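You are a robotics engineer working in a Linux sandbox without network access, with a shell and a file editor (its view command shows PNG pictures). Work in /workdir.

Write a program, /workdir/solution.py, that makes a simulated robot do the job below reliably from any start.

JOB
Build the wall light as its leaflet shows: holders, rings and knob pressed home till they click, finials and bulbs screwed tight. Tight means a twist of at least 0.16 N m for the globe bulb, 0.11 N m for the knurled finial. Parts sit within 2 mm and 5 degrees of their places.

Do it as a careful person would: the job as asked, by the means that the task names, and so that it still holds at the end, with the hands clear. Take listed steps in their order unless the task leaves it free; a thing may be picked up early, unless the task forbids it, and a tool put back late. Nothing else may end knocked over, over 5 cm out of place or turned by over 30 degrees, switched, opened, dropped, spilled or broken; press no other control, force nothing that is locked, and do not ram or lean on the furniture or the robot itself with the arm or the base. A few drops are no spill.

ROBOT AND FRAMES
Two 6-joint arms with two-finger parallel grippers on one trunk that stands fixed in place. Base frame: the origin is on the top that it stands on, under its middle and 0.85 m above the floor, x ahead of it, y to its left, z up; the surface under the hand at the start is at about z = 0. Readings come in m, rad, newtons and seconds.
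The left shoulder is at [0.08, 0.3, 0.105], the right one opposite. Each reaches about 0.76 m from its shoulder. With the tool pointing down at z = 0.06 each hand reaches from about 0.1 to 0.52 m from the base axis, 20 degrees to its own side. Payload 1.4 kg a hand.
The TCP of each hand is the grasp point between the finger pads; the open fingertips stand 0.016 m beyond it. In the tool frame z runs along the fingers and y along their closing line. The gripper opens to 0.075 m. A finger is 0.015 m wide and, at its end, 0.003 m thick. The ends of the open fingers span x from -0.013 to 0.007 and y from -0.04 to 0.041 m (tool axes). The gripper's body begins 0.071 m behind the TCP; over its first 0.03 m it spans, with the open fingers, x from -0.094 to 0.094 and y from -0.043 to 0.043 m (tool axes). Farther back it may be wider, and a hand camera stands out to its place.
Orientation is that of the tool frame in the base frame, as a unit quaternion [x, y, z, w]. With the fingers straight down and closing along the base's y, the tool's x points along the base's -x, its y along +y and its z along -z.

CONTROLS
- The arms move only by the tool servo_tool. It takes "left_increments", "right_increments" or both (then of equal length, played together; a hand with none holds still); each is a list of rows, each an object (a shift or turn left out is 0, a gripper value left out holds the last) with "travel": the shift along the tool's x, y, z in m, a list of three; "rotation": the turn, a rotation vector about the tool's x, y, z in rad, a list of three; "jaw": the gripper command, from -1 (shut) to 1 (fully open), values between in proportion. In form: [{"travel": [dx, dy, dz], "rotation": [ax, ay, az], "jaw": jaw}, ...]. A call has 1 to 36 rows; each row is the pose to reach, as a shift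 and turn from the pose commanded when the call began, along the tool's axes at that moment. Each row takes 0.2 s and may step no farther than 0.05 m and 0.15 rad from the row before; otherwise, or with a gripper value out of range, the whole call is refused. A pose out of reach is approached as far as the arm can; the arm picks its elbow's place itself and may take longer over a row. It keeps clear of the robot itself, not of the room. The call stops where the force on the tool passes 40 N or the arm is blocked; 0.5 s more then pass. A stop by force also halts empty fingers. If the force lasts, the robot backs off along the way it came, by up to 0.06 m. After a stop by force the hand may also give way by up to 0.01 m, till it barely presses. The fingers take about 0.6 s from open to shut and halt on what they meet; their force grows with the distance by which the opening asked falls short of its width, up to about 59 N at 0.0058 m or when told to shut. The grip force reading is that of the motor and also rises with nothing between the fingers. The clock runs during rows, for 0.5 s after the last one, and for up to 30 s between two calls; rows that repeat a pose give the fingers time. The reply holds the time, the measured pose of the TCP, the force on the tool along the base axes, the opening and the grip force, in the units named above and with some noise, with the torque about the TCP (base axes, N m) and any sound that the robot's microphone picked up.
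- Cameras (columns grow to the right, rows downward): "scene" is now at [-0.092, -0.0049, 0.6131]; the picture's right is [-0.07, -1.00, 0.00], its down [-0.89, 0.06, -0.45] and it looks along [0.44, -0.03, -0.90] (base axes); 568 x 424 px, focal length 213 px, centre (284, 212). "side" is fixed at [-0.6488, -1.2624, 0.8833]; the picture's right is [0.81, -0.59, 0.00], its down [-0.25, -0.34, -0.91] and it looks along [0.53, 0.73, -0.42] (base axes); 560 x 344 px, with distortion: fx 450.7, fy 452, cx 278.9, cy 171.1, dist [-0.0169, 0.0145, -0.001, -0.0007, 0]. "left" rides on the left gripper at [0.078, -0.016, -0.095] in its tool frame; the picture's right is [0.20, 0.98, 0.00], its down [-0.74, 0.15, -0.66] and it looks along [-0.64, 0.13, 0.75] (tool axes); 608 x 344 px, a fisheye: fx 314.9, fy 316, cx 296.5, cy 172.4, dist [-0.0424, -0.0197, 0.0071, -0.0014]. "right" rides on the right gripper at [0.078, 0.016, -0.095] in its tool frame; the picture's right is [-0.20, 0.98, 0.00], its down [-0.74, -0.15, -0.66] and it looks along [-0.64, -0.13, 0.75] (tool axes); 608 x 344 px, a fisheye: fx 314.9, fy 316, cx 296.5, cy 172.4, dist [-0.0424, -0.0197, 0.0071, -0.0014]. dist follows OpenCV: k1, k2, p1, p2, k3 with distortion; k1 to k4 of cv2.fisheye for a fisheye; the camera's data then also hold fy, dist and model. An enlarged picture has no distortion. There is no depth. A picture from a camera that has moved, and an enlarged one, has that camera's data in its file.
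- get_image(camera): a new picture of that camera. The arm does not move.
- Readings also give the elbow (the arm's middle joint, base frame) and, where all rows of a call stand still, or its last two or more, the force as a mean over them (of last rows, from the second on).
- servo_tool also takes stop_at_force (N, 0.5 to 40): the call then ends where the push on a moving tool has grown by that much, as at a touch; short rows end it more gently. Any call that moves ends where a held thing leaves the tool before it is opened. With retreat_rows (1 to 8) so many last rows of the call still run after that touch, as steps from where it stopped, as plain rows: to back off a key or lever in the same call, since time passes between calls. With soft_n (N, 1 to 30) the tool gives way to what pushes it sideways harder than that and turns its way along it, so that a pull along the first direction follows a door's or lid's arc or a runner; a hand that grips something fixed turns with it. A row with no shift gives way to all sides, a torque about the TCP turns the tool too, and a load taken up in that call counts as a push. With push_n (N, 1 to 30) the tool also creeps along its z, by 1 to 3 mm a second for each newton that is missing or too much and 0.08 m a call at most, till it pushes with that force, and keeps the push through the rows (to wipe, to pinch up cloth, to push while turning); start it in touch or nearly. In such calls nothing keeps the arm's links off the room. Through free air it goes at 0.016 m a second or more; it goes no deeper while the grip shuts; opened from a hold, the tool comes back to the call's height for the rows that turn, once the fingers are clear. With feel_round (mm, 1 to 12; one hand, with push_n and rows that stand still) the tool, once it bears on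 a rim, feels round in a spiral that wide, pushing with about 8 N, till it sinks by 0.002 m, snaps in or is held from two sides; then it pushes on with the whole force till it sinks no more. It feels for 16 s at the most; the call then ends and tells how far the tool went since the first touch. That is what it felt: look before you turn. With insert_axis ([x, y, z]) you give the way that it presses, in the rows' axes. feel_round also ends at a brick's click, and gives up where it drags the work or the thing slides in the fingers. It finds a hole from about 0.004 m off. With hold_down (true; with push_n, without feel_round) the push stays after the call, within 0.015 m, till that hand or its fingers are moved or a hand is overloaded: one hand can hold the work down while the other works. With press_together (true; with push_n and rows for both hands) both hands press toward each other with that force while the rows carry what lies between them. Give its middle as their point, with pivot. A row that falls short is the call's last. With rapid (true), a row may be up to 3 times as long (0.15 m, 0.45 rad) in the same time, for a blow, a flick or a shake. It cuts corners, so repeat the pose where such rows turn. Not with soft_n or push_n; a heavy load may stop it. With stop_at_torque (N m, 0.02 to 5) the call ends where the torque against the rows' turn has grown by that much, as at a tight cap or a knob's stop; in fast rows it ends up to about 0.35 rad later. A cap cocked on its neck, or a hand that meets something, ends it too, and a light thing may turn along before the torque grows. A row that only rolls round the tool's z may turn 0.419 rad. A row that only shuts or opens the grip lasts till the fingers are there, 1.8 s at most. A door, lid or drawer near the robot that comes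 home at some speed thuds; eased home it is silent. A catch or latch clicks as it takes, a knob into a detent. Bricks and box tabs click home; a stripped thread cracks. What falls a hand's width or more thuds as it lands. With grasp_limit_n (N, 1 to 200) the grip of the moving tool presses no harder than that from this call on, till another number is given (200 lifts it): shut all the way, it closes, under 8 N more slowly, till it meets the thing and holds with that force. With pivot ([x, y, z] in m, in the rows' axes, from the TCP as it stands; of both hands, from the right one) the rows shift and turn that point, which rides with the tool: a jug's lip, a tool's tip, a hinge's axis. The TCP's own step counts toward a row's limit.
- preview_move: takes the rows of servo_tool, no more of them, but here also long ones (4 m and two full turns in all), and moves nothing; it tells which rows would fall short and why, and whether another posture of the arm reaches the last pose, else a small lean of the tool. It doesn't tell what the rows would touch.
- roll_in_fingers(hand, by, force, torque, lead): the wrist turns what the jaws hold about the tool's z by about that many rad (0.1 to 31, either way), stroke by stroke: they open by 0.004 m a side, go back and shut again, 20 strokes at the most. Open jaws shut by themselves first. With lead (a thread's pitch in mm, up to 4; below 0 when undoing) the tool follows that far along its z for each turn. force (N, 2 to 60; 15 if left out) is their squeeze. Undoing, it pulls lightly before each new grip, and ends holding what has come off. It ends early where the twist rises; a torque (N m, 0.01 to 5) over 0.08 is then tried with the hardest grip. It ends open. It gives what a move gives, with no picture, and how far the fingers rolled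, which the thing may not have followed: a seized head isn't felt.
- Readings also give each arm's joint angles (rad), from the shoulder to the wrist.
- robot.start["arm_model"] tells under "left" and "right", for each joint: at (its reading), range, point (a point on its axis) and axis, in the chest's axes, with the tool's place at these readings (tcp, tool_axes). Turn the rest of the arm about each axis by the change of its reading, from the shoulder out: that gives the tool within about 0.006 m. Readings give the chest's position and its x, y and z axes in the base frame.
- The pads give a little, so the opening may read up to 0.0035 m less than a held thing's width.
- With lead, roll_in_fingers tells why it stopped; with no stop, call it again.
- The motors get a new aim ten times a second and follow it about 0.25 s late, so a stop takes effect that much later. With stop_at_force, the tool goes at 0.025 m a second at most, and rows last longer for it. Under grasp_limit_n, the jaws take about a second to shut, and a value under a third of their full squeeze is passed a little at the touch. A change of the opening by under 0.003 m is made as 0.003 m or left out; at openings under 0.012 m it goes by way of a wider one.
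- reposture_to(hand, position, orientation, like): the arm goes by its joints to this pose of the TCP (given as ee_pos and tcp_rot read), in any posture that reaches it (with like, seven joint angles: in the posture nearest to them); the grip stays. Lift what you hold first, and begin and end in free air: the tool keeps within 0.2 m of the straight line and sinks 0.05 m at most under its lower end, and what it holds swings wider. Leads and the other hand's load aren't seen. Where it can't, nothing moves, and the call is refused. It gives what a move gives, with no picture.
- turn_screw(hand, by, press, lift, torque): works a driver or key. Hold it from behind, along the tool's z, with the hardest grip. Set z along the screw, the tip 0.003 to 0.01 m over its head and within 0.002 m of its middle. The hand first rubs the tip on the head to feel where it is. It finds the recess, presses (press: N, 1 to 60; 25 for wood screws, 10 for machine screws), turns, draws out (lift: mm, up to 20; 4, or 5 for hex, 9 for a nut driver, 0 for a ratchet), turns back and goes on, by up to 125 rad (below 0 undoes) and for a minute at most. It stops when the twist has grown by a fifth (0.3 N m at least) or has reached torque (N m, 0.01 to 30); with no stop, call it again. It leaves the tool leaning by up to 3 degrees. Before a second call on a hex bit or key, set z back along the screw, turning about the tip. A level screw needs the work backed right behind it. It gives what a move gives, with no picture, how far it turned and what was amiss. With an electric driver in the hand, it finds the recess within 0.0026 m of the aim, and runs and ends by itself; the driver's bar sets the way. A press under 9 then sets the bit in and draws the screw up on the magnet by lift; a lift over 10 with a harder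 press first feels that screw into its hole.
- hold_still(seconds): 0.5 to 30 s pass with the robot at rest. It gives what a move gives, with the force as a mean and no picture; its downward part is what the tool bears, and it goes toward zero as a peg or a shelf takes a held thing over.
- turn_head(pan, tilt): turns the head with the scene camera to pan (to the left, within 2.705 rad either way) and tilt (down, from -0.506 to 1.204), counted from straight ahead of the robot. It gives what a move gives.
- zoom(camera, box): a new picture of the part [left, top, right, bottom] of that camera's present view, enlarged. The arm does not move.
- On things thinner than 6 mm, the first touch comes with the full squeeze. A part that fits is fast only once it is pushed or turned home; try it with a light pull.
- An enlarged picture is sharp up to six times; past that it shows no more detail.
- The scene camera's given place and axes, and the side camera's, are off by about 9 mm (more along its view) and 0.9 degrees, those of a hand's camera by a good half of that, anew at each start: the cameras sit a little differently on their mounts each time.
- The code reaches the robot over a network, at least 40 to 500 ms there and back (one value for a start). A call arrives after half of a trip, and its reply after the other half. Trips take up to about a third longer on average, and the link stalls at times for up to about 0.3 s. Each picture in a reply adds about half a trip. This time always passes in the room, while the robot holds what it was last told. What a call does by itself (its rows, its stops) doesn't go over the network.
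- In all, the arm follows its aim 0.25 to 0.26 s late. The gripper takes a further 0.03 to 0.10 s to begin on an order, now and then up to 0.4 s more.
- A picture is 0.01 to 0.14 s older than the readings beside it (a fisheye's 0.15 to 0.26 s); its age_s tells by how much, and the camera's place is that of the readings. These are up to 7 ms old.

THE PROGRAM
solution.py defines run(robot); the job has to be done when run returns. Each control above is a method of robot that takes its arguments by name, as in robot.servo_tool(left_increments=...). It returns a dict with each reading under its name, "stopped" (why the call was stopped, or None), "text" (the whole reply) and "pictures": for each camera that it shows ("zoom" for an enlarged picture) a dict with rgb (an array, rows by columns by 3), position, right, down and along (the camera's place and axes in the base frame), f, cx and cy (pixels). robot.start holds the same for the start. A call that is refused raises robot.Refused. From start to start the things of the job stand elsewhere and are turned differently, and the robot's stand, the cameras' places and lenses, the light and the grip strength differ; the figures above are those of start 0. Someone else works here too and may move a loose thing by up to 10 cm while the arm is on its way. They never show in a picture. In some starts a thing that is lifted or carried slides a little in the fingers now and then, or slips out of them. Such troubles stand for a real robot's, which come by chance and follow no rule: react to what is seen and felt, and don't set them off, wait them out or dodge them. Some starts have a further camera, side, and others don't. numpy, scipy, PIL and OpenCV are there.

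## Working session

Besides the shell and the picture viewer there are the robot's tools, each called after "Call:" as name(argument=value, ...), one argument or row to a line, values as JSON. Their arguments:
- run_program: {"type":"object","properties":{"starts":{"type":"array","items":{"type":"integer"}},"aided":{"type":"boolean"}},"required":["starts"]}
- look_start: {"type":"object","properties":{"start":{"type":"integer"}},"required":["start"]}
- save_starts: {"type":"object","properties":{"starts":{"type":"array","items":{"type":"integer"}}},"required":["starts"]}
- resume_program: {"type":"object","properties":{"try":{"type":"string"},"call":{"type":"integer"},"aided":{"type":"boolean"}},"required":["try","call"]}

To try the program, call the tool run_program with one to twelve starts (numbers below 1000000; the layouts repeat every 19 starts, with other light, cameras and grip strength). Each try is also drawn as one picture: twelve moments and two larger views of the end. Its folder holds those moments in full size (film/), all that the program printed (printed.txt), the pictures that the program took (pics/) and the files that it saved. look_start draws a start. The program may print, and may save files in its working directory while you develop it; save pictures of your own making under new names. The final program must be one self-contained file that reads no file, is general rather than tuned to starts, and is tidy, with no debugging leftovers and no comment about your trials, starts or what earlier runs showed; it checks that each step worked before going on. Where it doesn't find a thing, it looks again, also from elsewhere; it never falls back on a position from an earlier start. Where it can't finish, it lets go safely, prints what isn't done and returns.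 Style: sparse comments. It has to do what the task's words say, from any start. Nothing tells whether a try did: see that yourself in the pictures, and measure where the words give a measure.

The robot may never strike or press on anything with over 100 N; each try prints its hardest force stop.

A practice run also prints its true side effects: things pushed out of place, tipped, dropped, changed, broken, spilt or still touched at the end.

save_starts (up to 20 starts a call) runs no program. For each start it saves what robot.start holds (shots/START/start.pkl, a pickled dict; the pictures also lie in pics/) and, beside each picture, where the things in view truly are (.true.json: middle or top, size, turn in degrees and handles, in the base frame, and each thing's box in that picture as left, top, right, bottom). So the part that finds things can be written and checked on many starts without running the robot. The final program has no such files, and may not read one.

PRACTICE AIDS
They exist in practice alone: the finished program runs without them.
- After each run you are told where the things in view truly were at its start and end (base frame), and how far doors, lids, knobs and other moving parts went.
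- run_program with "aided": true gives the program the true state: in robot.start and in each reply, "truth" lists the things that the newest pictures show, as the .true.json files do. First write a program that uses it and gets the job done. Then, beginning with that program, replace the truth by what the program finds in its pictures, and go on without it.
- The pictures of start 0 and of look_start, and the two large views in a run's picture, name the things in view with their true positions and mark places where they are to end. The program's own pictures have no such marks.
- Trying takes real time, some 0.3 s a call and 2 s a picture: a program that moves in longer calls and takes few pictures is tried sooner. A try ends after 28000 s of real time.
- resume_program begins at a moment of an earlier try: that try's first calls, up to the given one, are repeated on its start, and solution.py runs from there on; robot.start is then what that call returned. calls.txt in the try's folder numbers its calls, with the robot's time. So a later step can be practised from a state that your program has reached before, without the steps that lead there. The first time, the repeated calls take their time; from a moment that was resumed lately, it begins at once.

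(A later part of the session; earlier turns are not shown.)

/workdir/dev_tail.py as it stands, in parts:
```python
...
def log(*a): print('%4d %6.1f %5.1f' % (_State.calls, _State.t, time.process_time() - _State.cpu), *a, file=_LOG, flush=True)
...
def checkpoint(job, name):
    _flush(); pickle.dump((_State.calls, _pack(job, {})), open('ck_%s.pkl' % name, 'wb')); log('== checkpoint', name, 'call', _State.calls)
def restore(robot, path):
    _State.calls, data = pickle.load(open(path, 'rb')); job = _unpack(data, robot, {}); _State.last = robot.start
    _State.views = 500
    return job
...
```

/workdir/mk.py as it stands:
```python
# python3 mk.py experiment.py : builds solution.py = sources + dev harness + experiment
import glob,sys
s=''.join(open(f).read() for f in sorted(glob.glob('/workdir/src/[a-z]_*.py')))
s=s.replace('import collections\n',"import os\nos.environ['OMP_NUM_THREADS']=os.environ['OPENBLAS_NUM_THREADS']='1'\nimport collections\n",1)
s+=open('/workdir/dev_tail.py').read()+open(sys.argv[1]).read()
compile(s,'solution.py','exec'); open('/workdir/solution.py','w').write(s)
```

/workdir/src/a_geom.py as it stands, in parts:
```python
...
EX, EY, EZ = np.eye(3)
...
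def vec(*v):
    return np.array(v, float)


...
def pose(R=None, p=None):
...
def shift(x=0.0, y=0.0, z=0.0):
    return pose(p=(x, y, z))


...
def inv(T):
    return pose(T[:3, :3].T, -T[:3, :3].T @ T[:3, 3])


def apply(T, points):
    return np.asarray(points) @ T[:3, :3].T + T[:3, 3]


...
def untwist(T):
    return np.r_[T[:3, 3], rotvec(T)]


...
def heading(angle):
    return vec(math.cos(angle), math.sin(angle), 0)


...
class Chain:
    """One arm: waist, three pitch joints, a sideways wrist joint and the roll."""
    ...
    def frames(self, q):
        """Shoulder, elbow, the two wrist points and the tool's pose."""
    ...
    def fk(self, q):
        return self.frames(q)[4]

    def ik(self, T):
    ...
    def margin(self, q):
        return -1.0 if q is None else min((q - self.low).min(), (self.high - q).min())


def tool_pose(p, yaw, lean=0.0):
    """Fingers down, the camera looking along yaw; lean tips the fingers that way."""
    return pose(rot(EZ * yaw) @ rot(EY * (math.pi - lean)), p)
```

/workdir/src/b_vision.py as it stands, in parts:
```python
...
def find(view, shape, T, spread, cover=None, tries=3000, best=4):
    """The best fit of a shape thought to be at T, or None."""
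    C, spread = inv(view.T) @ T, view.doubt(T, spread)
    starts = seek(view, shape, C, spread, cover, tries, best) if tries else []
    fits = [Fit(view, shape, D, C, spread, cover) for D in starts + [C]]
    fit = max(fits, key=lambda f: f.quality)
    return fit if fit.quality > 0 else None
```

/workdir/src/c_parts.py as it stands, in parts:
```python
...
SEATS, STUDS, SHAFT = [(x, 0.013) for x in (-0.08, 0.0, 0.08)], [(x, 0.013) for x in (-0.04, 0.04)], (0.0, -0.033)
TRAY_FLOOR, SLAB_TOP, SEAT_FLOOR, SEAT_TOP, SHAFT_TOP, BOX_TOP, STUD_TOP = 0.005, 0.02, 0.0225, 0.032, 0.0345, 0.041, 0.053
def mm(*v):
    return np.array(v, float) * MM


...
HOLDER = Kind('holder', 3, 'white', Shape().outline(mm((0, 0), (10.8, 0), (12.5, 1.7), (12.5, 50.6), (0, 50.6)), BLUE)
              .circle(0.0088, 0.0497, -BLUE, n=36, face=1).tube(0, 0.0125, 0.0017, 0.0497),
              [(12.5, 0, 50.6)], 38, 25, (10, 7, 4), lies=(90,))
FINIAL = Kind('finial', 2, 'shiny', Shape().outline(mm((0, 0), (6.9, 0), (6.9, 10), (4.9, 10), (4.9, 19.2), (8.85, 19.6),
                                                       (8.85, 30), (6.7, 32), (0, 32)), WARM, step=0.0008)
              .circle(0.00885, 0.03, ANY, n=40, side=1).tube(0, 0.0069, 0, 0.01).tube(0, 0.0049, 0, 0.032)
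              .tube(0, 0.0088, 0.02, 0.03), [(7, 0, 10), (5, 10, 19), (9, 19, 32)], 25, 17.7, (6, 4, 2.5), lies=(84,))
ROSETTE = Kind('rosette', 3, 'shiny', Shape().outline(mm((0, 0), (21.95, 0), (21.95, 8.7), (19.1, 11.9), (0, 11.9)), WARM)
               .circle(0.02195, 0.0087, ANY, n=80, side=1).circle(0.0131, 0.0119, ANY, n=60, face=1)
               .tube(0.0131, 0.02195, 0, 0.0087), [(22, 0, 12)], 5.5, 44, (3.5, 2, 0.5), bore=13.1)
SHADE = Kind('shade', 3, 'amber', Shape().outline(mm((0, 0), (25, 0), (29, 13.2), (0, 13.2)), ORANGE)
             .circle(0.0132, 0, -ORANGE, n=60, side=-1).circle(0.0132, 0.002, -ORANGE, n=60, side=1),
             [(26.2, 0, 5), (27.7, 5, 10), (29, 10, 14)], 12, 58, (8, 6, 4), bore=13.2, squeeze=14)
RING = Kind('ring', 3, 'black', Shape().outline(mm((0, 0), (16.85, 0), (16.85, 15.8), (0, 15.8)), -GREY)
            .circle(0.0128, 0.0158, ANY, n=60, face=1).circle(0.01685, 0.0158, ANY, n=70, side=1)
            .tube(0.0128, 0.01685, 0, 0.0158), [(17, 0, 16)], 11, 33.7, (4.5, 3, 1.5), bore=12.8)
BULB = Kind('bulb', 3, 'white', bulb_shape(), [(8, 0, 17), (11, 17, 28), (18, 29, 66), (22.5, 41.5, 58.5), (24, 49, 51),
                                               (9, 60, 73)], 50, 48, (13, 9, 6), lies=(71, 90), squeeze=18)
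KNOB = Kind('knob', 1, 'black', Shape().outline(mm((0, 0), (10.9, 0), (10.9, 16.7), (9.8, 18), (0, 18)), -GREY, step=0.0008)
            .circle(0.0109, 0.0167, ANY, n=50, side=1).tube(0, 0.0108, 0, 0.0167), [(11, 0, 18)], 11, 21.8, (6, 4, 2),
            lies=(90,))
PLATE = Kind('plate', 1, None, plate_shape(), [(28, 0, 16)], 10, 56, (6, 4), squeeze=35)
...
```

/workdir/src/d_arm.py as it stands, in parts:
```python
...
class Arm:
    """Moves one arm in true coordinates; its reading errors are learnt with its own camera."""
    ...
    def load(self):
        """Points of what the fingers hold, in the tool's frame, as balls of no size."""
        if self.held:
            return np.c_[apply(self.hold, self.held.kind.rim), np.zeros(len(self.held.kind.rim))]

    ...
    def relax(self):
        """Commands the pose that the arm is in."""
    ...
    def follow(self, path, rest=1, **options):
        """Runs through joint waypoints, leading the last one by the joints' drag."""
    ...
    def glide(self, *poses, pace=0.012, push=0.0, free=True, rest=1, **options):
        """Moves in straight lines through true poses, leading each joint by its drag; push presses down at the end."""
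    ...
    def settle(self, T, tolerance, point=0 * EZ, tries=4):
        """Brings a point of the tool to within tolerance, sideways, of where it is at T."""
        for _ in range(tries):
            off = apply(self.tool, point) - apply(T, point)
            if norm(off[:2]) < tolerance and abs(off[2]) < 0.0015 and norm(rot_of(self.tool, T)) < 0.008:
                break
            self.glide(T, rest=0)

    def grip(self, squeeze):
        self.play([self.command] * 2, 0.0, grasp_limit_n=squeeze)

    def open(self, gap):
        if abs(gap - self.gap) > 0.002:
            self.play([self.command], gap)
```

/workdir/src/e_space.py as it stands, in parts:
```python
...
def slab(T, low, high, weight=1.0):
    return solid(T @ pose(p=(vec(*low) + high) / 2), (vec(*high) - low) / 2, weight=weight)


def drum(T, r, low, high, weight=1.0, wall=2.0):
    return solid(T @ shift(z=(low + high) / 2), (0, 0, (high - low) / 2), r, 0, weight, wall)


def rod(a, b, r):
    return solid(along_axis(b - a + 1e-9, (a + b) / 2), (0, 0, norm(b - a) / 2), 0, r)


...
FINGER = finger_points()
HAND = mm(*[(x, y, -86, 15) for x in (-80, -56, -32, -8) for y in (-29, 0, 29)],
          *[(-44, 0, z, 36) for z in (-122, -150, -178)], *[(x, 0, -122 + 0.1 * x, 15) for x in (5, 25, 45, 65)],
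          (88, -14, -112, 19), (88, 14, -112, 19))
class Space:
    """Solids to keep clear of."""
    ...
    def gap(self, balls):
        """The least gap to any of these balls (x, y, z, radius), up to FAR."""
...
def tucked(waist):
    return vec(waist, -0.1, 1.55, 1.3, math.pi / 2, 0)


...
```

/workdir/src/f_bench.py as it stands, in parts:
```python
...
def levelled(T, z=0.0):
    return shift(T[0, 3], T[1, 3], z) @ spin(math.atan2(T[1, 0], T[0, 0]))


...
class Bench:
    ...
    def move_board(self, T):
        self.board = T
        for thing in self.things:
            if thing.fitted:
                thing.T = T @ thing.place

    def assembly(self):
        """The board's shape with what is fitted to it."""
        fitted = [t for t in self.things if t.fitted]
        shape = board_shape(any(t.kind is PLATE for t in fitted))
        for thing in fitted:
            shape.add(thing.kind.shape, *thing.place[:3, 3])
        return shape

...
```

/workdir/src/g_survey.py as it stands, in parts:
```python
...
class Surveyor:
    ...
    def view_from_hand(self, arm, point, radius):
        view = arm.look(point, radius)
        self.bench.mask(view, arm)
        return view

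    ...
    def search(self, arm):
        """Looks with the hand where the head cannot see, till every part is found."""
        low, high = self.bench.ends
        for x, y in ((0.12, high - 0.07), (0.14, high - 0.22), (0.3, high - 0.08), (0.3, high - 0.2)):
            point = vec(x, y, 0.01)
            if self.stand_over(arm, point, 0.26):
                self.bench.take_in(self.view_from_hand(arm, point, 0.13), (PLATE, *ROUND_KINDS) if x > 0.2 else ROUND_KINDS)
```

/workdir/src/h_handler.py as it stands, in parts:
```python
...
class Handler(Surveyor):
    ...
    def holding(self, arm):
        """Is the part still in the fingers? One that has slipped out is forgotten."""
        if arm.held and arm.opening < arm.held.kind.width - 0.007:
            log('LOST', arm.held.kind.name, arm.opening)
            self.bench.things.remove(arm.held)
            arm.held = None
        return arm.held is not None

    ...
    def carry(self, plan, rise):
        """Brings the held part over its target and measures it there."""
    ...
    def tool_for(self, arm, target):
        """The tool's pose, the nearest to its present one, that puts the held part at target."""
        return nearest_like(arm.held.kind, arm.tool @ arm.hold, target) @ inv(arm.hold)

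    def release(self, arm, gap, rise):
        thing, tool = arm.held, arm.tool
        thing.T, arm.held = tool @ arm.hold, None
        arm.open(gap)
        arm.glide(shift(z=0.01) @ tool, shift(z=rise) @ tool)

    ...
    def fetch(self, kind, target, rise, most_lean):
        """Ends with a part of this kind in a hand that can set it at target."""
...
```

```bash
cd /workdir && cat > src/i_job.py <<'EOF'


# ---------------------------------------------------------------- assembly

# a part's places on the board, the height of its foot there, and the height at which the foot enters
Step = collections.namedtuple('Step', 'kind places height entry fixing')
STEPS = [Step(HOLDER, SEATS, 0.0222, SEAT_TOP, 'press'), Step(PLATE, SEATS[1:2], 0.027, 0.0585, None),
         Step(FINIAL, STUDS, 0.043, STUD_TOP, 'screw'), Step(ROSETTE, SEATS, 0.043, 0.0728, None),
         Step(SHADE, SEATS, 0.055, 0.0728, None), Step(RING, SEATS, 0.057, 0.0728, 'press'),
         Step(BULB, SEATS, 0.058, 0.0728, 'screw'), Step(KNOB, [SHAFT], 0.0225, SHAFT_TOP, 'press')]
PROBES = [(0, 0)] + [(r * math.cos(a), r * math.sin(a)) for r, n in ((0.001, 5), (0.002, 9)) for a in np.arange(n) * 2 * math.pi / n]


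class Job(Handler):
    def sight_board(self, arm, at):
        """Where a point of the board lies for this arm, as a level frame."""
        bench = self.bench
        view = self.view_from_hand(arm, apply(bench.board, (*at, 0.04)), 0.085)
        cover = [(arm.held.kind.shape, inv(arm.eye) @ arm.hold)] if arm.held else []
        for doubt in (1, 8):
            spread = np.diag(vec(0.001 * doubt, 0.001 * doubt, 0.0005, 0.002, 0.002, 0.008 * doubt))
            fit = find(view, bench.assembly(), bench.board, spread, cover, 1000 * doubt)
            log('board', fit and round(fit.quality, 2), fit and fit.count, fit and untwist(inv(bench.board) @ fit.T) * 1e3)
            if fit and fit.quality > 0.4:
                p = apply(fit.T, (*at, 0.05))
                board = levelled(fit.T)
                board = pose(p=p - apply(board, (*at, 0.05))) @ board
                bench.move_board(levelled(board))
                return board
        return None

    def enter(self, arm, target, entry):
        """Feels the held part's foot in at entry, a height over target."""
        foot = arm.hold[:3, 3]
        for x, y in PROBES:
            at = lambda z: self.tool_for(arm, shift(x, y, entry + z) @ target)
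            arm.glide(at(0.003), pace=0.006)
            arm.settle(at(0.003), 0.0004, foot)
            before = apply(arm.tool, foot) - target[:3, 3]
            arm.glide(at(-0.006), pace=0.004, free=False, rest=2)
            now = apply(arm.tool, foot) - target[:3, 3]
            log('probe', before * 1e3, now * 1e3, entry * 1e3, arm.force)
            if now[2] < entry - 0.003:
                return True
        return False
EOF
cat > ex/h1.py <<'EOF'
def develop(robot):
    job = restore(robot, '/workdir/runs/014_start11/ck_survey.pkl'); job.__class__ = Job
    bench = job.bench
    step = STEPS[0]; at = step.places[1]
    rise = step.entry - step.height + 0.014
    plan = job.fetch(step.kind, bench.board @ shift(*at, step.height), rise, 30)
    arm = plan.arm
    job.carry(plan, rise)
    board = job.sight_board(arm, at)
    target = board @ shift(*at, step.height)
    ok = job.enter(arm, target, step.entry - step.height)
    err = lambda: ((apply(arm.tool, arm.hold[:3, 3]) - target[:3, 3]) * 1e3, (arm.tool @ arm.hold)[:2, 2] * 1e3, arm.force, arm.opening)
    now = apply(arm.tool, arm.hold[:3, 3])
    arm.glide(job.tool_for(arm, pose(p=(*now[:2], target[2, 3]))), free=False, pace=0.004); log('down', *err())
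    arm.grip(200); log('hard', *err())
    for f in (4, 8, 12, 16, 20, 24, 28, 32):
        arm.heard = ''
        arm.glide(job.tool_for(arm, pose(p=(*now[:2], target[2, 3]))), push=f, free=False, rest=2); log('press', f, *err())
        if 'click' in arm.heard: break
    arm.glide(arm.tool, free=False); log('unload', *err())
    thing = arm.held
    job.release(arm, plan.put.gap, 0.04)
    thing.place = shift(*at, step.height); bench.move_board(bench.board)
    job.sight_board(arm, at)
    checkpoint(job, 'h1')
EOF
python3 mk.py ex/h1.py
```

```text
(no output)
```

Call:
resume_program(
  try="014_start11",
  call=78,
)

```text
start 11: the program ran to its end; ended at 297 s after 93 calls; force stops 0; side effects: none; picture: runs/015_start11/film.png
truly, at the start (base frame, m): light backboard middle [0.283, 0.189, 0.027], turned 37.0 degrees; rosette middle [0.305, 0.405, 0.011], turned -90.0 degrees; amber shade middle [0.238, -0.024, 0.012], turned -90.0 degrees; rosette middle [0.305, 0.483, 0.011], turned -90.0 degrees; amber shade middle [0.243, -0.125, 0.012], turned -5.0 degrees; rosette middle [0.305, 0.561, 0.011], turned -90.0 degrees; amber shade middle [0.238, -0.2, 0.012], turned -90.0 degrees; cover plate middle [0.408, 0.49, 0.013], turned -90.0 degrees; lamp holder middle [0.106, 0.531, 0.013], turned -166.0 degrees; shade ring middle [0.318, -0.024, 0.013], turned -90.0 degrees; globe bulb middle [0.377, -0.002, 0.028], turned -86.0 degrees; lamp holder middle [0.077, 0.599, 0.013], turned -41.0 degrees; shade ring middle [0.311, -0.118, 0.013], turned 96.0 degrees; globe bulb middle [0.396, -0.108, 0.042], turned -90.0 degrees; lamp holder middle [0.235, 0.518, 0.031], turned -90.0 degrees; shade ring middle [0.318, -0.184,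 0.013], turned -90.0 degrees
truly, at the end (base frame, m): light backboard middle [0.283, 0.189, 0.027], turned 37.0 degrees; rosette middle [0.305, 0.405, 0.011], turned -90.0 degrees; amber shade middle [0.238, -0.024, 0.012], turned -90.0 degrees; rosette middle [0.305, 0.483, 0.011], turned -90.0 degrees; amber shade middle [0.243, -0.125, 0.012], turned -5.0 degrees; rosette middle [0.305, 0.561, 0.011], turned -90.0 degrees; amber shade middle [0.238, -0.2, 0.012], turned -90.0 degrees; cover plate middle [0.408, 0.49, 0.013], turned -90.0 degrees; lamp holder middle [0.106, 0.531, 0.013], turned -166.0 degrees; shade ring middle [0.318, -0.024, 0.013], turned -90.0 degrees; globe bulb middle [0.377, -0.002, 0.028], turned -86.0 degrees; lamp holder middle [0.077, 0.599, 0.013], turned -41.0 degrees; shade ring middle [0.311, -0.118, 0.013], turned 96.0 degrees; globe bulb middle [0.396, -0.108, 0.042], turned -90.0 degrees; lamp holder middle [0.275, 0.199, 0.048], turned -158.0 degrees; shade ring middle [0.318, -0.184, 0.013], turned -90.0 degrees
```

```bash
cd /workdir && cat runs/015_start11/log.txt | cut -c1-220
```

```text
  78    0.0   0.1 plan holder left direct cost 0.01 [222.83 526.87  30.74] lean 0 0.004864102893760909 0.041 0.005325405744958375 0.041 [261.81 207.18  22.2 ]
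  80  176.5   0.4 refind holder [np.float64(0.91)] [ 0.35 -0.97 -0.57] [-0. -0.  1.] True
  83  180.3   0.4 at part None [-0.09  0.07 -0.25] [0.  0.5 1.1]
  84  182.0   0.4 gripped 0.0242 28.1 [-0.28 -0.2  -0.77]
  87  187.2   0.5 held holder 0.72 71 [ 0.18 -0.01 -0.6  -2.35 -7.44 -0.  ]
  88  187.2   0.8 board 0.9 758 [ 0.89 -0.52 -0.35 -0.18  0.71  1.92]
  91  192.2   0.9 probe [ 0.03  0.37 13.45] [ 0.   -0.66  6.92] 9.799999999999999 [ 0.1 -0.1  4.3]
  96  198.4   0.9 probe [ 1.18  0.29 12.57] [ 0.03 -0.56  7.28] 9.799999999999999 [ 0.5 -1.3  3.5]
  99  203.1   0.9 probe [ 0.31  1.16 12.56] [0.13 0.3  7.37] 9.799999999999999 [ 1.  -0.7  3.4]
 104  209.1   0.9 probe [-0.91  0.85 12.84] [ 0.23 -0.27  6.98] 9.799999999999999 [ 2.1 -1.4  5.1]
 109  215.2   0.9 probe [-0.49 -0.38 13.06] [-0.89 -0.49  7.35] 9.799999999999999 [ 2.3 -0.4  3.6]
 112  219.7   0.9 probe [-0.04 -1.11 13.14] [ 0.16 -1.    7.03] 9.799999999999999 [ 0.8 -1.4  3.7]
 118  226.3   1.0 probe [ 2.52 -0.24 12.53] [ 1.34 -0.72  7.71] 9.799999999999999 [-0.2 -0.1  3.2]
 122  231.5   1.0 probe [ 1.57  1.39 13.41] [0.98 0.19 7.26] 9.799999999999999 [ 0.2 -0.5  2.8]
 128  238.2   1.0 probe [ 0.54  2.02 13.3 ] [-1.06  2.54  9.69] 9.799999999999999 [ 1.4 -1.1  5.4]
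 134  245.0   1.0 probe [-0.67  1.8  12.92] [-0.25  0.23  7.39] 9.799999999999999 [ 1.9 -0.4  4.3]
 139  251.0   1.0 probe [-2.12  0.55 13.26] [-1.38  0.53  7.45] 9.799999999999999 [ 0.6 -0.8  4.1]
 145  257.7   1.1 probe [-2.09 -1.47 13.04] [-1.86  0.07  7.61] 9.799999999999999 [ 0.7 -0.3  2.4]
 148  262.2   1.1 probe [-0.72 -1.49 14.23] [-1.63 -0.42  7.16] 9.799999999999999 [1.1 0.2 3.2]
 153  268.0   1.1 probe [ 0.3  -2.26 12.65] [ 1.33 -2.62  9.49] 9.799999999999999 [ 3.3 -0.7  7.3]
 157  273.0   1.1 probe [ 1.84 -1.06 12.69] [ 0.26 -0.84  7.37] 9.799999999999999 [ 1.2 -0.2  3.2]
 158  274.2   1.1 down [-0.13 -0.92  6.25] [0.93 0.67] [ 2.1 -0.2  7.4] 0.024
 159  275.2   1.1 hard [-0.13 -0.89  6.18] [ 0.57 -0.87] [2.3 0.8 5.5] 0.024
 160  276.3   1.1 press 4 [ 0.21 -1.05  5.13] [0.35 1.52] [1.8 0.  8.1] 0.024
 161  278.1   1.1 press 8 [-0.11 -0.93  4.32] [ 0.42 -0.83] [ 1.   1.  10.6] 0.024
 162  279.9   1.1 press 12 [ 0.11 -0.85  3.33] [0.31 0.31] [-0.6  0.3 14.7] 0.024
 163  281.8   1.1    * servo_tool None ['heard: snap']
 163  281.8   1.1 press 16 [ 0.03 -1.02 -0.36] [0.33 0.35] [-1.7  0.7 15.8] 0.024
 164  284.2   1.1 press 20 [ 0.17 -0.76 -0.42] [ 0.36 -0.88] [-4.4  2.2 17. ] 0.024
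 165  286.5   1.1 press 24 [ 0.19 -1.15 -0.49] [0.48 1.49] [-2.2  1.8 19. ] 0.024
 166  289.1   1.1 press 28 [ 0.26 -0.88 -0.68] [ 0.39 -0.88] [-2.5  0.3 23.4] 0.024
 167  291.9   1.2 press 32 [ 0.4  -1.02 -0.85] [0.31 0.3 ] [ 0.   0.2 25.3] 0.024
 168  293.6   1.2 unload [-0.52 -0.67 -0.08] [ 2.37 -1.45] [-1.   0.3 -0.1] 0.024
 171  296.6   1.5 board 0.86 817 [-1.02  0.27 -0.26  2.63  2.69 -1.48]
 171  296.6   1.5 == checkpoint h1 call 171
 171  296.6   1.5 end
```

```bash
cd /workdir
python3 - <<'EOF'
s=open('/workdir/src/i_job.py').read()
a=s.index('    def enter(self')
s=s[:a]+'''    def foot(self, arm, target):
        """Where the held part's foot is, from target."""
        return apply(arm.tool, arm.hold[:3, 3]) - target[:3, 3]

    def enter(self, arm, step, target):
        """Feels the held part in over its rim; gives the place where it went in, or None."""
        entry, push = step.entry - step.height, 4 if step.fixing == 'press' else 0
        for x, y in PROBES:
            at = lambda z: self.tool_for(arm, shift(x, y, entry + z) @ target)
            arm.glide(at(0.003), pace=0.006)
            arm.settle(at(0.003), 0.0005, arm.hold[:3, 3], tries=3)
            before = self.foot(arm, target)
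            arm.glide(at(-0.007), pace=0.004, free=False, rest=2, push=push)
            off = self.foot(arm, target)
            log('probe', before * 1e3, off * 1e3, entry * 1e3, arm.force)
            if not self.holding(arm):
                return None
            if off[2] < entry - 0.0022:
                return shift(*off[:2] / 2) @ target
        return None

    def press(self, arm, target):
        """Presses the held part home, harder and harder till it clicks."""
        arm.heard = ''
        arm.grip(60)
        for force in (6, 12, 18, 24, 29, 33):
            arm.glide(self.tool_for(arm, target), push=force, free=False, rest=2)
            log('press', force, self.foot(arm, target) * 1e3, arm.force, arm.opening)
            if 'snap' in arm.heard or 'click' in arm.heard:
                break
        arm.glide(arm.tool, free=False)
        return 'snap' in arm.heard or 'click' in arm.heard

    def lower(self, arm, target):
        """Lets the held part down till it rests."""
        arm.glide(self.tool_for(arm, shift(z=0.003) @ target), free=False, pace=0.008)
        log('lower', self.foot(arm, target) * 1e3, arm.force)
        arm.glide(self.tool_for(arm, shift(z=-0.004) @ target), free=False, pace=0.004, rest=2)
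        log('lower', self.foot(arm, target) * 1e3, arm.force)
        down = self.foot(arm, target)[2] < 0.002
        arm.glide(arm.tool, free=False)
        return down

    def bring(self, step, at):
        """Fetches a part and sets it into its place; gives the plan and the place as the arm sees it."""
        place, rise = shift(*at, step.height), step.entry - step.height + 0.014
        plan = self.fetch(step.kind, self.bench.board @ place, rise, 42)
        board = self.carry(plan, rise) and self.sight_board(plan.arm, at)
        return plan, self.enter(plan.arm, step, board @ place)

    def fit(self, step, at):
        plan, target = self.bring(step, at)
        arm, thing = plan.arm, plan.thing
        done = self.press(arm, target) if step.fixing == 'press' else self.lower(arm, target)
        log('DONE' if done else 'FAILED', step.kind.name, at)
        self.release(arm, plan.put.gap, step.entry - step.height + 0.014)
        thing.place = shift(*at, step.height)
        self.bench.move_board(self.bench.board)
        return done
'''
open('/workdir/src/i_job.py','w').write(s)
EOF
cat > ex/h2.py <<'EOF'
def develop(robot):
    job = restore(robot, '/workdir/runs/015_start11/ck_h1.pkl')
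    for k in (0, 2):
        job.fit(STEPS[0], SEATS[k]); checkpoint(job, 'holder%d' % k)
    job.fit(STEPS[1], SEATS[1]); checkpoint(job, 'plate')
EOF
python3 mk.py ex/h2.py; tail -3 runs/015_start11/calls.txt
```

```text
169 294.6 s servo_tool
170 296.6 s servo_tool
171 296.6 s zoom
```

Call:
resume_program(
  try="015_start11",
  call=171,
)

```text
start 11: the program ran to its end; ended at 316 s after 13 calls; force stops 0; side effects: vlight holder is still touched; picture: runs/016_start11/film.png
truly, at the start (base frame, m): light backboard middle [0.283, 0.189, 0.027], turned 37.0 degrees; rosette middle [0.305, 0.405, 0.011], turned -90.0 degrees; amber shade middle [0.238, -0.024, 0.012], turned -90.0 degrees; rosette middle [0.305, 0.483, 0.011], turned -90.0 degrees; amber shade middle [0.243, -0.125, 0.012], turned -5.0 degrees; rosette middle [0.305, 0.561, 0.011], turned -90.0 degrees; amber shade middle [0.238, -0.2, 0.012], turned -90.0 degrees; cover plate middle [0.408, 0.49, 0.013], turned -90.0 degrees; lamp holder middle [0.106, 0.531, 0.013], turned -166.0 degrees; shade ring middle [0.318, -0.024, 0.013], turned -90.0 degrees; globe bulb middle [0.377, -0.002, 0.028], turned -86.0 degrees; lamp holder middle [0.077, 0.599, 0.013], turned -41.0 degrees; shade ring middle [0.311, -0.118, 0.013], turned 96.0 degrees; globe bulb middle [0.396, -0.108, 0.042], turned -90.0 degrees; lamp holder middle [0.235, 0.518, 0.031], turned -90.0 degrees; shade ring middle [0.318, -0.184, 0.013], turned -90.0 degrees
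truly, at the end (base frame, m): light backboard middle [0.283, 0.189, 0.027], turned 37.0 degrees; rosette middle [0.305, 0.405, 0.011], turned -90.0 degrees; amber shade middle [0.238, -0.024, 0.012], turned -90.0 degrees; rosette middle [0.305, 0.483, 0.011], turned -90.0 degrees; amber shade middle [0.243, -0.125, 0.012], turned -5.0 degrees; rosette middle [0.305, 0.561, 0.011], turned -90.0 degrees; amber shade middle [0.238, -0.2, 0.012], turned -90.0 degrees; cover plate middle [0.408, 0.49, 0.013], turned -90.0 degrees; lamp holder middle [0.146, 0.539, 0.037], turned -128.0 degrees; shade ring middle [0.318, -0.024, 0.013], turned -90.0 degrees; globe bulb middle [0.377, -0.002, 0.028], turned -86.0 degrees; lamp holder middle [0.077, 0.599, 0.013], turned -41.0 degrees; shade ring middle [0.311, -0.118, 0.013], turned 96.0 degrees; globe bulb middle [0.396, -0.108, 0.042], turned -90.0 degrees; lamp holder middle [0.275, 0.199, 0.048], turned -158.0 degrees; shade ring middle [0.318, -0.184, 0.013], turned -90.0 degrees
^^^^^^^^^^^^^^^^
  File "solution.py", line 1846, in fit
    plan, target = self.bring(step, at)
                   ~~~~~~~~~~^^^^^^^^^^
  File "solution.py", line 1841, in bring
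    plan = self.fetch(step.kind, self.bench.board @ place, rise, 42)
  File "solution.py", line 1745, in fetch
    self.set_down(plan)
    ~~~~~~~~~~~~~^^^^^^
  File "solution.py", line 1722, in set_down
    if self.carry(plan, 0.025):
       ~~~~~~~~~~^^^^^^^^^^^^^
  File "solution.py", line 1706, in carry
    raise Trouble(f'no way to bring the {plan.thing.kind.name}')
<run_path>.Trouble: no way to bring the holder
```

```bash
cd /workdir && cat runs/016_start11/log.txt | cut -c1-220
```

```text
 171    0.0   0.4 plan holder left  cost 1.18 [ 93.82 538.43  15.54] lean 60 0.2820571640980326 0.041 0.7904124994265851 0.041 [140.  551.6   0. ]
 173  300.5   0.7 refind holder [np.float64(0.96), np.float64(0.97)] [-0.77  0.69 -1.82] [ 0.97  0.25 -0.01] True
 175  303.4   0.9 refind holder [np.float64(0.9)] [ 0.09 -0.44  1.44] [ 0.97  0.25 -0.02] False
 180  308.6   0.9 at part None [-0.4  -0.17 -0.36] [-2.3 -2.3  1.4]
 181  310.2   0.9 gripped 0.024 28.4 [-0.67 -0.56 -1.36]
 183  315.1   0.9    * servo_tool None ["left hand out of reach, approached as far as the arm can: row 13 (row 13: the arm would meet the robot's body; short by 0.005 m and 0.122 rad)"]
 184  315.9   1.0 Traceback (most recent call last):
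  File "solution.py", line 1927, in run
    develop(robot)
    ~~~~~~~^^^^^^^
  File "solution.py", line 1935, in develop
    job.fit(STEPS[0], SEATS[k]); checkpoint(job, 'holder%d' % k)
    ~~~~~~~^^^^^^^^^^^^^^^^^^^^
  File "solution.py", line 1846, in fit
    plan, target = self.bring(step, at)
                   ~~~~~~~~~~^^^^^^^^^^
  File "solution.py", line 1841, in bring
    plan = self.fetch(step.kind, self.bench.board @ place, rise, 42)
  File "solution.py", line 1745, in fetch
    self.set_down(plan)
    ~~~~~~~~~~~~~^^^^^^
  File "solution.py", line 1722, in set_down
    if self.carry(plan, 0.025):
       ~~~~~~~~~~^^^^^^^^^^^^^
  File "solution.py", line 1706, in carry
    raise Trouble(f'no way to bring the {plan.thing.kind.name}')
<run_path>.Trouble: no way to bring the holder

 184  315.9   1.0 end
```

```bash
cd /workdir && cat > ex/guard.py <<'EOF'
import re
def develop(robot):
    arm = Arm(robot, 'left'); other = Arm(robot, 'right')
    other.follow([tucked(-1.3)])
    q0 = vec(0, 0.3, 1.3, 0.3, math.pi / 2, 0)
    arm.follow([vec(0, 0.2, 1.3, 1.3, math.pi / 2, 0), q0]); arm.relax()
    q0 = arm.chain.ik(arm.command); rng = np.random.default_rng(1); data = []
    def probe(tag, path):
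        rows = []
        for q in path:
            v = untwist(inv(arm.command) @ arm.chain.fk(q)); rows.append({'travel': v[:3].tolist(), 'rotation': v[3:].tolist()})
        try: t = robot._r.preview_move(left_increments=rows)['text']
        except robot.Refused as e: t = 'refused ' + str(e)
        data.append((tag, np.array(path), t))
    lo, hi = arm.chain.low + .03, arm.chain.high - .03
    t0 = time.time()
    for k in range(260):
        q = q0.copy(); q[3:] = rng.uniform(lo[3:], hi[3:]); q[3] = rng.uniform(0, hi[3]) if k % 4 else q[3]
        mid = q0.copy(); mid[5] = q[5]
        probe('wrist', [q0 + (mid - q0) * s for s in (0.25, .5, .75, 1)] + [mid + (q - mid) * s for s in np.linspace(0.3, 1, 30)])
    n = 0
    while n < 340:
        post = n % 4 == 0
        p = (vec(0, 0, 0) if post else vec(0.06, 0.3, 0)) + heading(rng.uniform(-0.3, 1.8) if post else rng.uniform(-1.8, 1.8)) * rng.uniform(0.04, 0.16) + EZ * rng.uniform(0.02, 0.2)
        T = tool_pose(p, rng.uniform(-4, 4), rng.normal() * 0.4); q = arm.chain.ik(T)
        if arm.chain.margin(q) < 0.03: continue
        mid = q0.copy(); mid[0] = q[0]; mid[5] = q[5]; mid[3] = 1.0
        probe('post' if post else 'base', [q0 + (mid - q0) * s for s in (0.25, .5, .75, 1)] + [mid + (q - mid) * s for s in np.r_[0.2, 0.4, np.linspace(0.55, 1, 30)]]); n += 1
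    log(time.time() - t0)
    pickle.dump(data, open('guard.pkl', 'wb'))
EOF
python3 mk.py ex/guard.py
```

```text
(no output)
```

Call:
run_program(
  starts=[0],
)

```text
start 0: the program ran to its end; ended at 145 s after 603 calls; force stops 0; side effects: none; picture: runs/017_start0/film.png
truly, at the start (base frame, m): light backboard middle [0.351, -0.002, 0.027], turned -78.0 degrees; rosette middle [0.328, 0.198, 0.011], turned 145.0 degrees; amber shade middle [0.238, -0.224, 0.012], turned -90.0 degrees; rosette middle [0.305, 0.297, 0.011], turned 105.0 degrees; amber shade middle [0.238, -0.312, 0.012], turned -90.0 degrees; rosette middle [0.236, 0.198, 0.011], turned -114.0 degrees; amber shade middle [0.238, -0.4, 0.012], turned -90.0 degrees; cover plate middle [0.408, 0.29, 0.013], turned -90.0 degrees; lamp holder middle [0.09, 0.153, 0.013], turned 66.0 degrees; shade ring middle [0.312, -0.231, 0.013], turned -163.0 degrees; globe bulb middle [0.428, -0.226, 0.024], turned 28.0 degrees; lamp holder middle [0.158, 0.361, 0.013], turned 125.0 degrees; shade ring middle [0.337, -0.3, 0.013], turned -175.0 degrees; globe bulb middle [0.396, -0.308, 0.042], turned -90.0 degrees; lamp holder middle [0.235, 0.318, 0.031], turned -90.0 degrees; shade ring middle [0.323, -0.409, 0.013], turned 26.0 degrees
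truly, at the end (base frame, m): light backboard middle [0.351, -0.002, 0.027], turned -78.0 degrees; rosette middle [0.328, 0.198, 0.011], turned 145.0 degrees; amber shade middle [0.238, -0.224, 0.012], turned -90.0 degrees; rosette middle [0.305, 0.297, 0.011], turned 105.0 degrees; amber shade middle [0.238, -0.312, 0.012], turned -90.0 degrees; rosette middle [0.236, 0.198, 0.011], turned -114.0 degrees; amber shade middle [0.238, -0.4, 0.012], turned -90.0 degrees; cover plate middle [0.408, 0.29, 0.013], turned -90.0 degrees; lamp holder middle [0.09, 0.153, 0.013], turned 66.0 degrees; shade ring middle [0.312, -0.231, 0.013], turned -163.0 degrees; globe bulb middle [0.428, -0.226, 0.024], turned 28.0 degrees; lamp holder middle [0.158, 0.361, 0.013], turned 125.0 degrees; shade ring middle [0.337, -0.3, 0.013], turned -175.0 degrees; globe bulb middle [0.396, -0.308, 0.042], turned -90.0 degrees; lamp holder middle [0.235, 0.318, 0.031], turned -90.0 degrees; shade ring middle [0.323, -0.409, 0.013], turned 26.0 degrees
```

```bash
cd /workdir && cat runs/017_start0/log.txt | cut -c1-220; python3 - <<'EOF'
import pickle,collections,re
d=pickle.load(open('/workdir/runs/017_start0/guard.pkl','rb'))
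print(collections.Counter((t,re.sub(r'[-\d.]+','',x.split('(')[-1].split(';')[0])) for t,p,x in d))
EOF
```

```text
   3    7.5   2.8 176.66926765441895
   3    7.5   2.8 end
Counter({('wrist', 'every row is in reach'): 260, ('base', "row : the arm would meet the robot's body"): 176, ('base', 'every row is in reach'): 69, ('post', "row : the arm would meet the robot's body"): 50, ('post', 'every row is in reach'): 27, ('base', ' is at the shoulder)'): 9, ('post', ' is at the shoulder)'): 5, ('post', 'row : the arm would meet the other arm'): 3, ('base', 'row : the arm would meet the other arm'): 1})
```

```bash
cd /workdir && cat > t_guard.py <<'EOF'
exec(open('dv.py').read())
import re
d=pickle.load(open('/workdir/runs/017_start0/guard.pkl','rb'))
st=pickle.load(open('shots/0/start.pkl','rb')); ch=Chain(st['arm_model']['left'],vec(*st['chest position'])); print(ch.base)
def parts(q,opening=.075):
    sh,el,wr,c,T=ch.frames(q); tips=FINGER+(0,opening/2,0); tips=np.c_[np.r_[tips,tips*(1,-1,1)],np.zeros(2*len(tips))]
    balls=np.r_[HAND,tips]; balls[:,:3]=apply(T,balls[:,:3])
    fore=[np.r_[wr+s*(el-wr),.04] for s in (0,.3,.6)]
    return np.r_[balls,fore],sh,el
def gaps(q):
    b,sh,el=parts(q); out=[]
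    for s in ([drum(shift(*ch.base[:2]),.05,0,.145)],[slab(shift(*ch.base[:2]),(-.04,-.1,0),(.04,.1,.02))],[rod(0*EZ,vec(*st['pictures']['scene']['position']),.06)],[rod(sh,el,.04)]):
        S=Space(s); S.FAR=1; S.low-=1; S.high+=1
        out.append(S.gap(b if len(out)<3 else b[:-3]))
    return np.array(out)
rows=[];free=[]
for tag,path,t in d:
    m=re.search(r'\(row (\d+): the arm would meet the robot',t)
    if m:
        k=int(m.group(1))-1
        if k>7: rows.append((tag,path[k-1],path[k]))
        free+=list(path[max(0,k-8):k])
    elif 'every' in t and tag!='wrist': free+=list(path[-8:])
if __name__=='__main__':
  G=np.array([gaps(b) for _,a,b in rows])*1e3
  print(len(rows)); 
  for j in range(4):
    m=G.argmin(1)==j; print(j,m.sum(),np.percentile(G[m,j],[0,10,50,90,100]) if m.any() else '')
  for i in np.argsort(-G.min(1))[:25]:
    q=rows[i][2]; T=ch.fk(q); print(rows[i][0],G[i].round(0),q.round(2),T[:3,3].round(3),T[:3,2].round(2),T[:3,0].round(2))
EOF
python3 t_guard.py; tail -3 runs/016_start11/calls.txt
```

```text
[0.0601 0.3001 0.1051]
167
0 41 [-10.5611  -3.044    0.2941   3.4668   5.7901]
1 12 [-6.5485 -4.6599  7.1746 21.3188 23.2781]
2 21 [-63.4637 -50.0759 -35.8804 -20.3176  44.1863]
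3 93 [-36.7341 -22.9082   1.1291  11.1007  24.6239]
post [216. 248.  44. 192.] [ 1.36  0.24  1.55  1.19  1.42 -1.92] [ 0.157 -0.076  0.128] [-0.12 -0.19 -0.98] [ 0.98 -0.15 -0.09]
base [26. 39. 36. 25.] [ 1.35 -0.57  2.4   1.26  1.77  1.68] [0.082 0.155 0.077] [ 0.2  -0.   -0.98] [-0.92 -0.33 -0.19]
base [ 29.  27. 267.  24.] [-0.68 -0.24  2.42  1.21  1.94 -0.86] [0.089 0.441 0.067] [-0.41  0.13 -0.9 ] [-0.88  0.2   0.43]
base [ 31.  23. 252.  31.] [-1.79 -0.32  2.37  1.13  1.53  0.62] [0.061 0.44  0.058] [ 0.04 -0.03 -1.  ] [ 0.74 -0.67  0.06]
base [ 27.  41. 230.  23.] [-1.38 -0.41  2.59  1.07  1.03  1.24] [0.201 0.387 0.063] [ 0.49 -0.2  -0.85] [ 0.75 -0.41  0.52]
base [ 33.  22. 226.  24.] [-1.22 -0.45  2.43  1.1   1.59 -0.88] [0.073 0.445 0.059] [ 0.    0.06 -1.  ] [-0.94 -0.34 -0.02]
base [25. 36. 68. 21.] [ 1.49 -0.5   2.4   1.2   1.57 -0.63] [0.095 0.184 0.072] [-0.   -0.04 -1.  ] [ 0.52  0.85 -0.03]
base [ 37.  19. 277.  28.] [-1.59 -0.21  2.37  1.18  1.32  0.64] [0.124 0.422 0.06 ] [ 0.25 -0.19 -0.95] [ 0.59 -0.75  0.31]
base [ 43.  18. 260.  35.] [-2.16 -0.19  2.46  1.04  1.26  0.91] [0.055 0.458 0.039] [ 0.34  0.04 -0.94] [ 0.94 -0.05  0.34]
base [23. 20. 29. 17.] [ 1.21 -0.52  2.45  1.24  1.89  1.85] [0.123 0.171 0.059] [ 0.29  0.14 -0.95] [-0.76 -0.57 -0.31]
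base [ 32.  23. 290.  16.] [-1.55 -0.17  2.31  1.19  1.47  0.42] [0.097 0.429 0.057] [ 0.09 -0.19 -0.98] [ 0.38 -0.9   0.21]
base [22. 16. 50. 16.] [ 1.29 -0.24  2.36  1.14  1.51  0.47] [0.067 0.167 0.051] [-0.1   0.1  -0.99] [-0.68  0.72  0.14]
base [ 20.  25. 197.  12.] [-1.06 -0.58  2.47  1.15  1.47 -1.23] [0.106 0.432 0.063] [ 0.14  0.04 -0.99] [-0.97  0.18 -0.13]
base [ 24.  12. 192.  15.] [-1.58 -0.61  2.53  1.04  1.28 -1.06] [0.069 0.441 0.049] [ 0.28  0.17 -0.94] [-0.83 -0.44 -0.33]
base [ 18.  30. 194.  12.] [-1.38 -0.59  2.45  1.15  1.64  1.  ] [0.111 0.427 0.07 ] [-0.04  0.15 -0.99] [ 0.72 -0.68 -0.13]
base [19. 34. 62. 12.] [ 1.21 -0.67  2.48  1.15  1.15 -1.29] [0.082 0.158 0.072] [-0.33 -0.3  -0.9 ] [ 0.75  0.5  -0.44]
base [38. 22. 70.  9.] [ 1.17 -0.09  2.28  1.25  1.69 -0.34] [0.139 0.203 0.06 ] [-0.01  0.32 -0.95] [-0.05  0.95  0.32]
base [ 17.  22. 203.   9.] [-1.26 -0.55  2.47  1.17  1.67  1.24] [0.124 0.417 0.058] [-0.08  0.08 -0.99] [ 0.8  -0.6  -0.11]
base [ 9.  9. 94. 17.] [ 0.94 -0.58  2.53  1.03  1.45 -0.71] [0.143 0.2   0.045] [-0.01 -0.19 -0.98] [ 0.09  0.98 -0.2 ]
base [  9.  59. 164.   8.] [-1.06 -0.73  2.65  1.01  1.18  1.9 ] [0.224 0.384 0.07 ] [ 0.43 -0.02 -0.9 ] [ 0.88 -0.22  0.42]
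base [ 15.  35. 107.   7.] [ 0.86 -0.46  2.55  1.11  1.44 -1.98] [0.17  0.199 0.028] [-0.14 -0.04 -0.99] [ 0.94  0.3  -0.14]
base [  7.  83. 137.   6.] [ 0.55 -0.64  2.27  1.43  1.57  0.7 ] [0.129 0.226 0.12 ] [ 0.07 -0.04 -1.  ] [-0.99 -0.16 -0.06]
base [ 16.  23. 111.   6.] [ 0.8  -0.62  2.5   1.22  1.04 -1.65] [0.119 0.175 0.063] [-0.34 -0.37 -0.86] [ 0.68  0.53 -0.5 ]
base [  6.  84. 110.   7.] [ 1.25 -0.77  2.29  1.42  1.44 -0.71] [0.096 0.214 0.122] [-0.06 -0.23 -0.97] [ 0.39  0.89 -0.23]
base [41.  6. 42. 34.] [ 1.35 -0.39  2.53  0.98  1.49 -1.37] [0.122 0.157 0.024] [-0.08 -0.03 -1.  ] [ 0.91  0.41 -0.08]
182 311.9 s servo_tool
183 315.1 s servo_tool
184 315.9 s reposture_to
```

View /workdir/runs/016_start11/film.png

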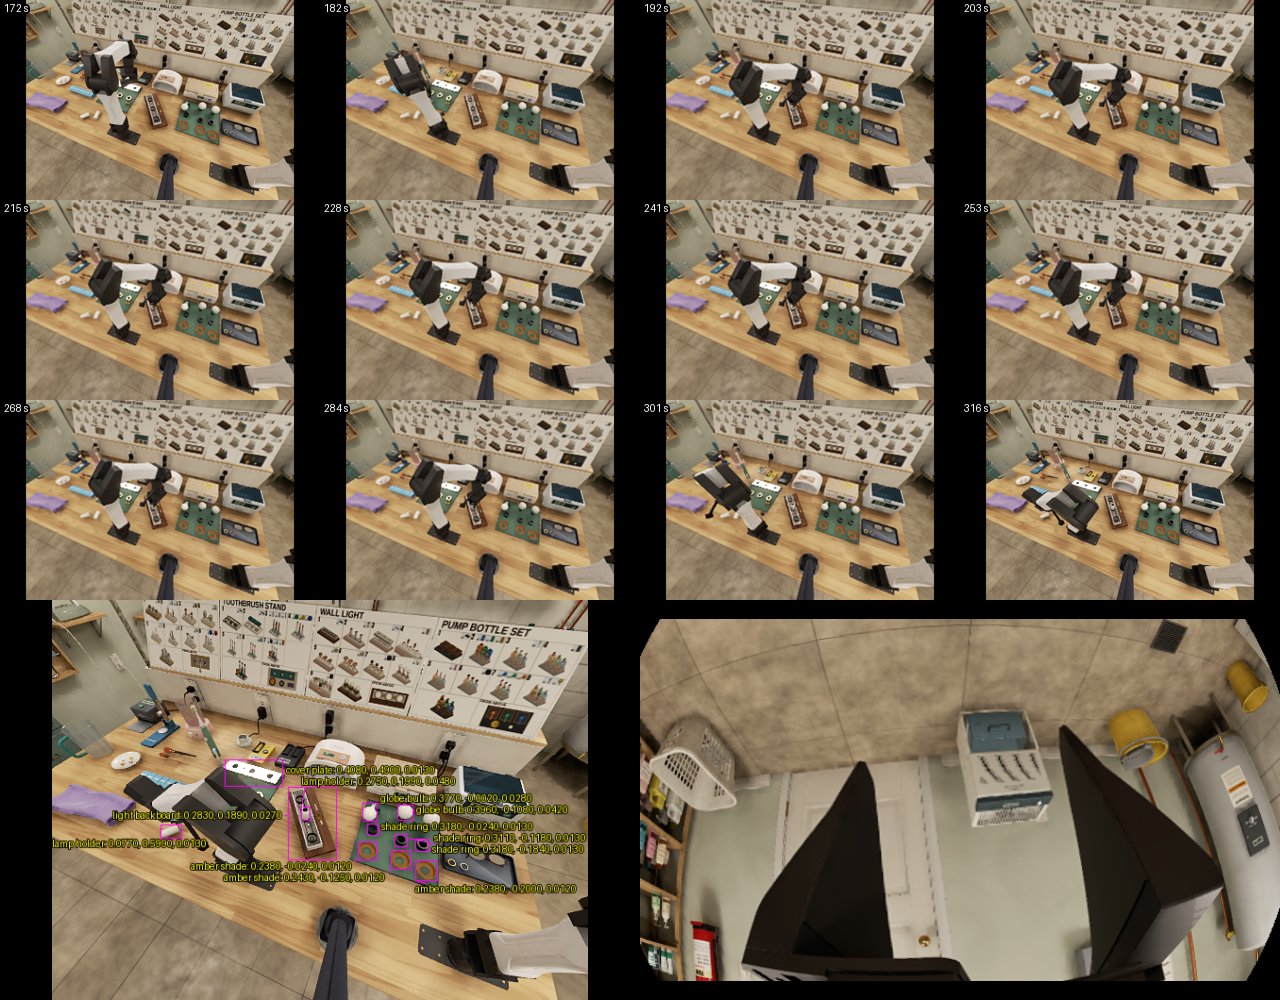

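```bash
cd /workdir && cat > t_guard2.py <<'EOF'
__name__='x'
exec(open('t_guard.py').read())
from scipy.optimize import minimize
B=[parts(b) for _,a,b in rows]; A=[parts(a) for _,a,b in rows]
foot=shift(*ch.base[:2])
def gap(P,x):
    b,sh,el=P
    hx,b0,b1,h,rd,hd,ru,rp,ox=x
    out=[]
    for s in ([slab(foot,(-hx+ox,-w,0),(hx+ox,w,z)) for z,w in zip(np.linspace(.02,h,4),np.linspace(b0,b1,4))],[drum(foot,rd,0,hd)],[rod(0*EZ,vec(*st['pictures']['scene']['position']),rp),drum(np.eye(4),.06,0,.03)],[rod(sh,el,ru)]):
        S=Space(s); S.FAR=1; S.low-=1; S.high+=1
        out.append(S.gap(b if len(out)<3 else b[:-3]))
    return np.array(out)
def loss(x):
    gb=np.array([gap(P,x).min() for P in B])*1e3; ga=np.array([gap(P,x).min() for P in A])*1e3
    return np.mean(np.minimum(np.maximum(gb,0),15)**2*6+np.minimum(np.maximum(-ga,0),25)**2)
x0=np.array([.045,.11,.05,.08,.05,.145,.025,.03,0])
r=minimize(loss,x0,method='Nelder-Mead',options=dict(maxfev=350,initial_simplex=np.r_[[x0],x0+np.eye(9)*.008]))
x=r.x; print(x,r.fun)
G=np.array([gap(P,x) for P in B])*1e3
for j in range(4):
    m=G.argmin(1)==j; print(j,m.sum(),np.percentile(G[m,j],[0,10,50,90,100]) if m.any() else '')
for i in np.argsort(-G.min(1))[:8]:
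    q=rows[i][2]; T=ch.fk(q); print(rows[i][0],G[i].round(0),q.round(2),T[:3,3].round(3),T[:3,2].round(2),T[:3,0].round(2))
EOF
time python3 t_guard2.py
```

```text
[0.0601 0.3001 0.1051]
[ 0.0361  0.1274  0.0644  0.0954  0.0652  0.1323  0.0331  0.0301 -0.0004] 84.25599606626884
0 26 [-16.3002 -10.4913  -3.3139   1.7582   3.353 ]
1 83 [-19.6486  -8.7202  -5.9252  -2.4584  11.8799]
2 21 [-33.5631 -20.1753  -5.9798   9.583   74.0869]
3 37 [-29.8458 -23.3715  -5.6419   5.1514   7.8243]
post [227. 220.  74. 199.] [ 1.36  0.24  1.55  1.19  1.42 -1.92] [ 0.157 -0.076  0.128] [-0.12 -0.19 -0.98] [ 0.98 -0.15 -0.09]
post [238. 230.  24. 189.] [ 1.63  0.23  1.43  1.37  1.88 -1.62] [ 0.131 -0.061  0.183] [ 0.3  -0.13 -0.95] [ 0.95 -0.07  0.31]
base [13. 12. 65. 32.] [ 1.35 -0.57  2.4   1.26  1.77  1.68] [0.082 0.155 0.077] [ 0.2  -0.   -0.98] [-0.92 -0.33 -0.19]
base [100.  93.  10. 112.] [ 1.53 -0.34  2.15  1.14  1.46 -1.74] [0.093 0.065 0.114] [-0.11 -0.18 -0.98] [ 0.99 -0.15 -0.08]
base [ 43.  12. 267.   8.] [-1.05 -0.4   2.38  1.06  1.55 -0.35] [0.126 0.435 0.062] [ 0.07  0.08 -0.99] [-0.76 -0.64 -0.11]
base [ 49.  12. 162.   8.] [-1.8  -1.    2.37  1.15  1.05 -0.64] [0.088 0.441 0.146] [ 0.37  0.6  -0.71] [-0.4  -0.59 -0.7 ]
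base [ 47.  31. 191.   6.] [ 0.51 -0.88  2.34  1.22  1.37 -0.45] [0.162 0.226 0.126] [ 0.28 -0.39 -0.88] [-0.46  0.75 -0.48]
base [ 55.  18. 190.   6.] [ 0.62 -0.61  2.35  1.01  1.54 -0.12] [0.199 0.202 0.098] [ 0.28 -0.24 -0.93] [-0.68  0.63 -0.37]
real	0m59.441s
user	0m59.556s
sys	0m0.064s
```

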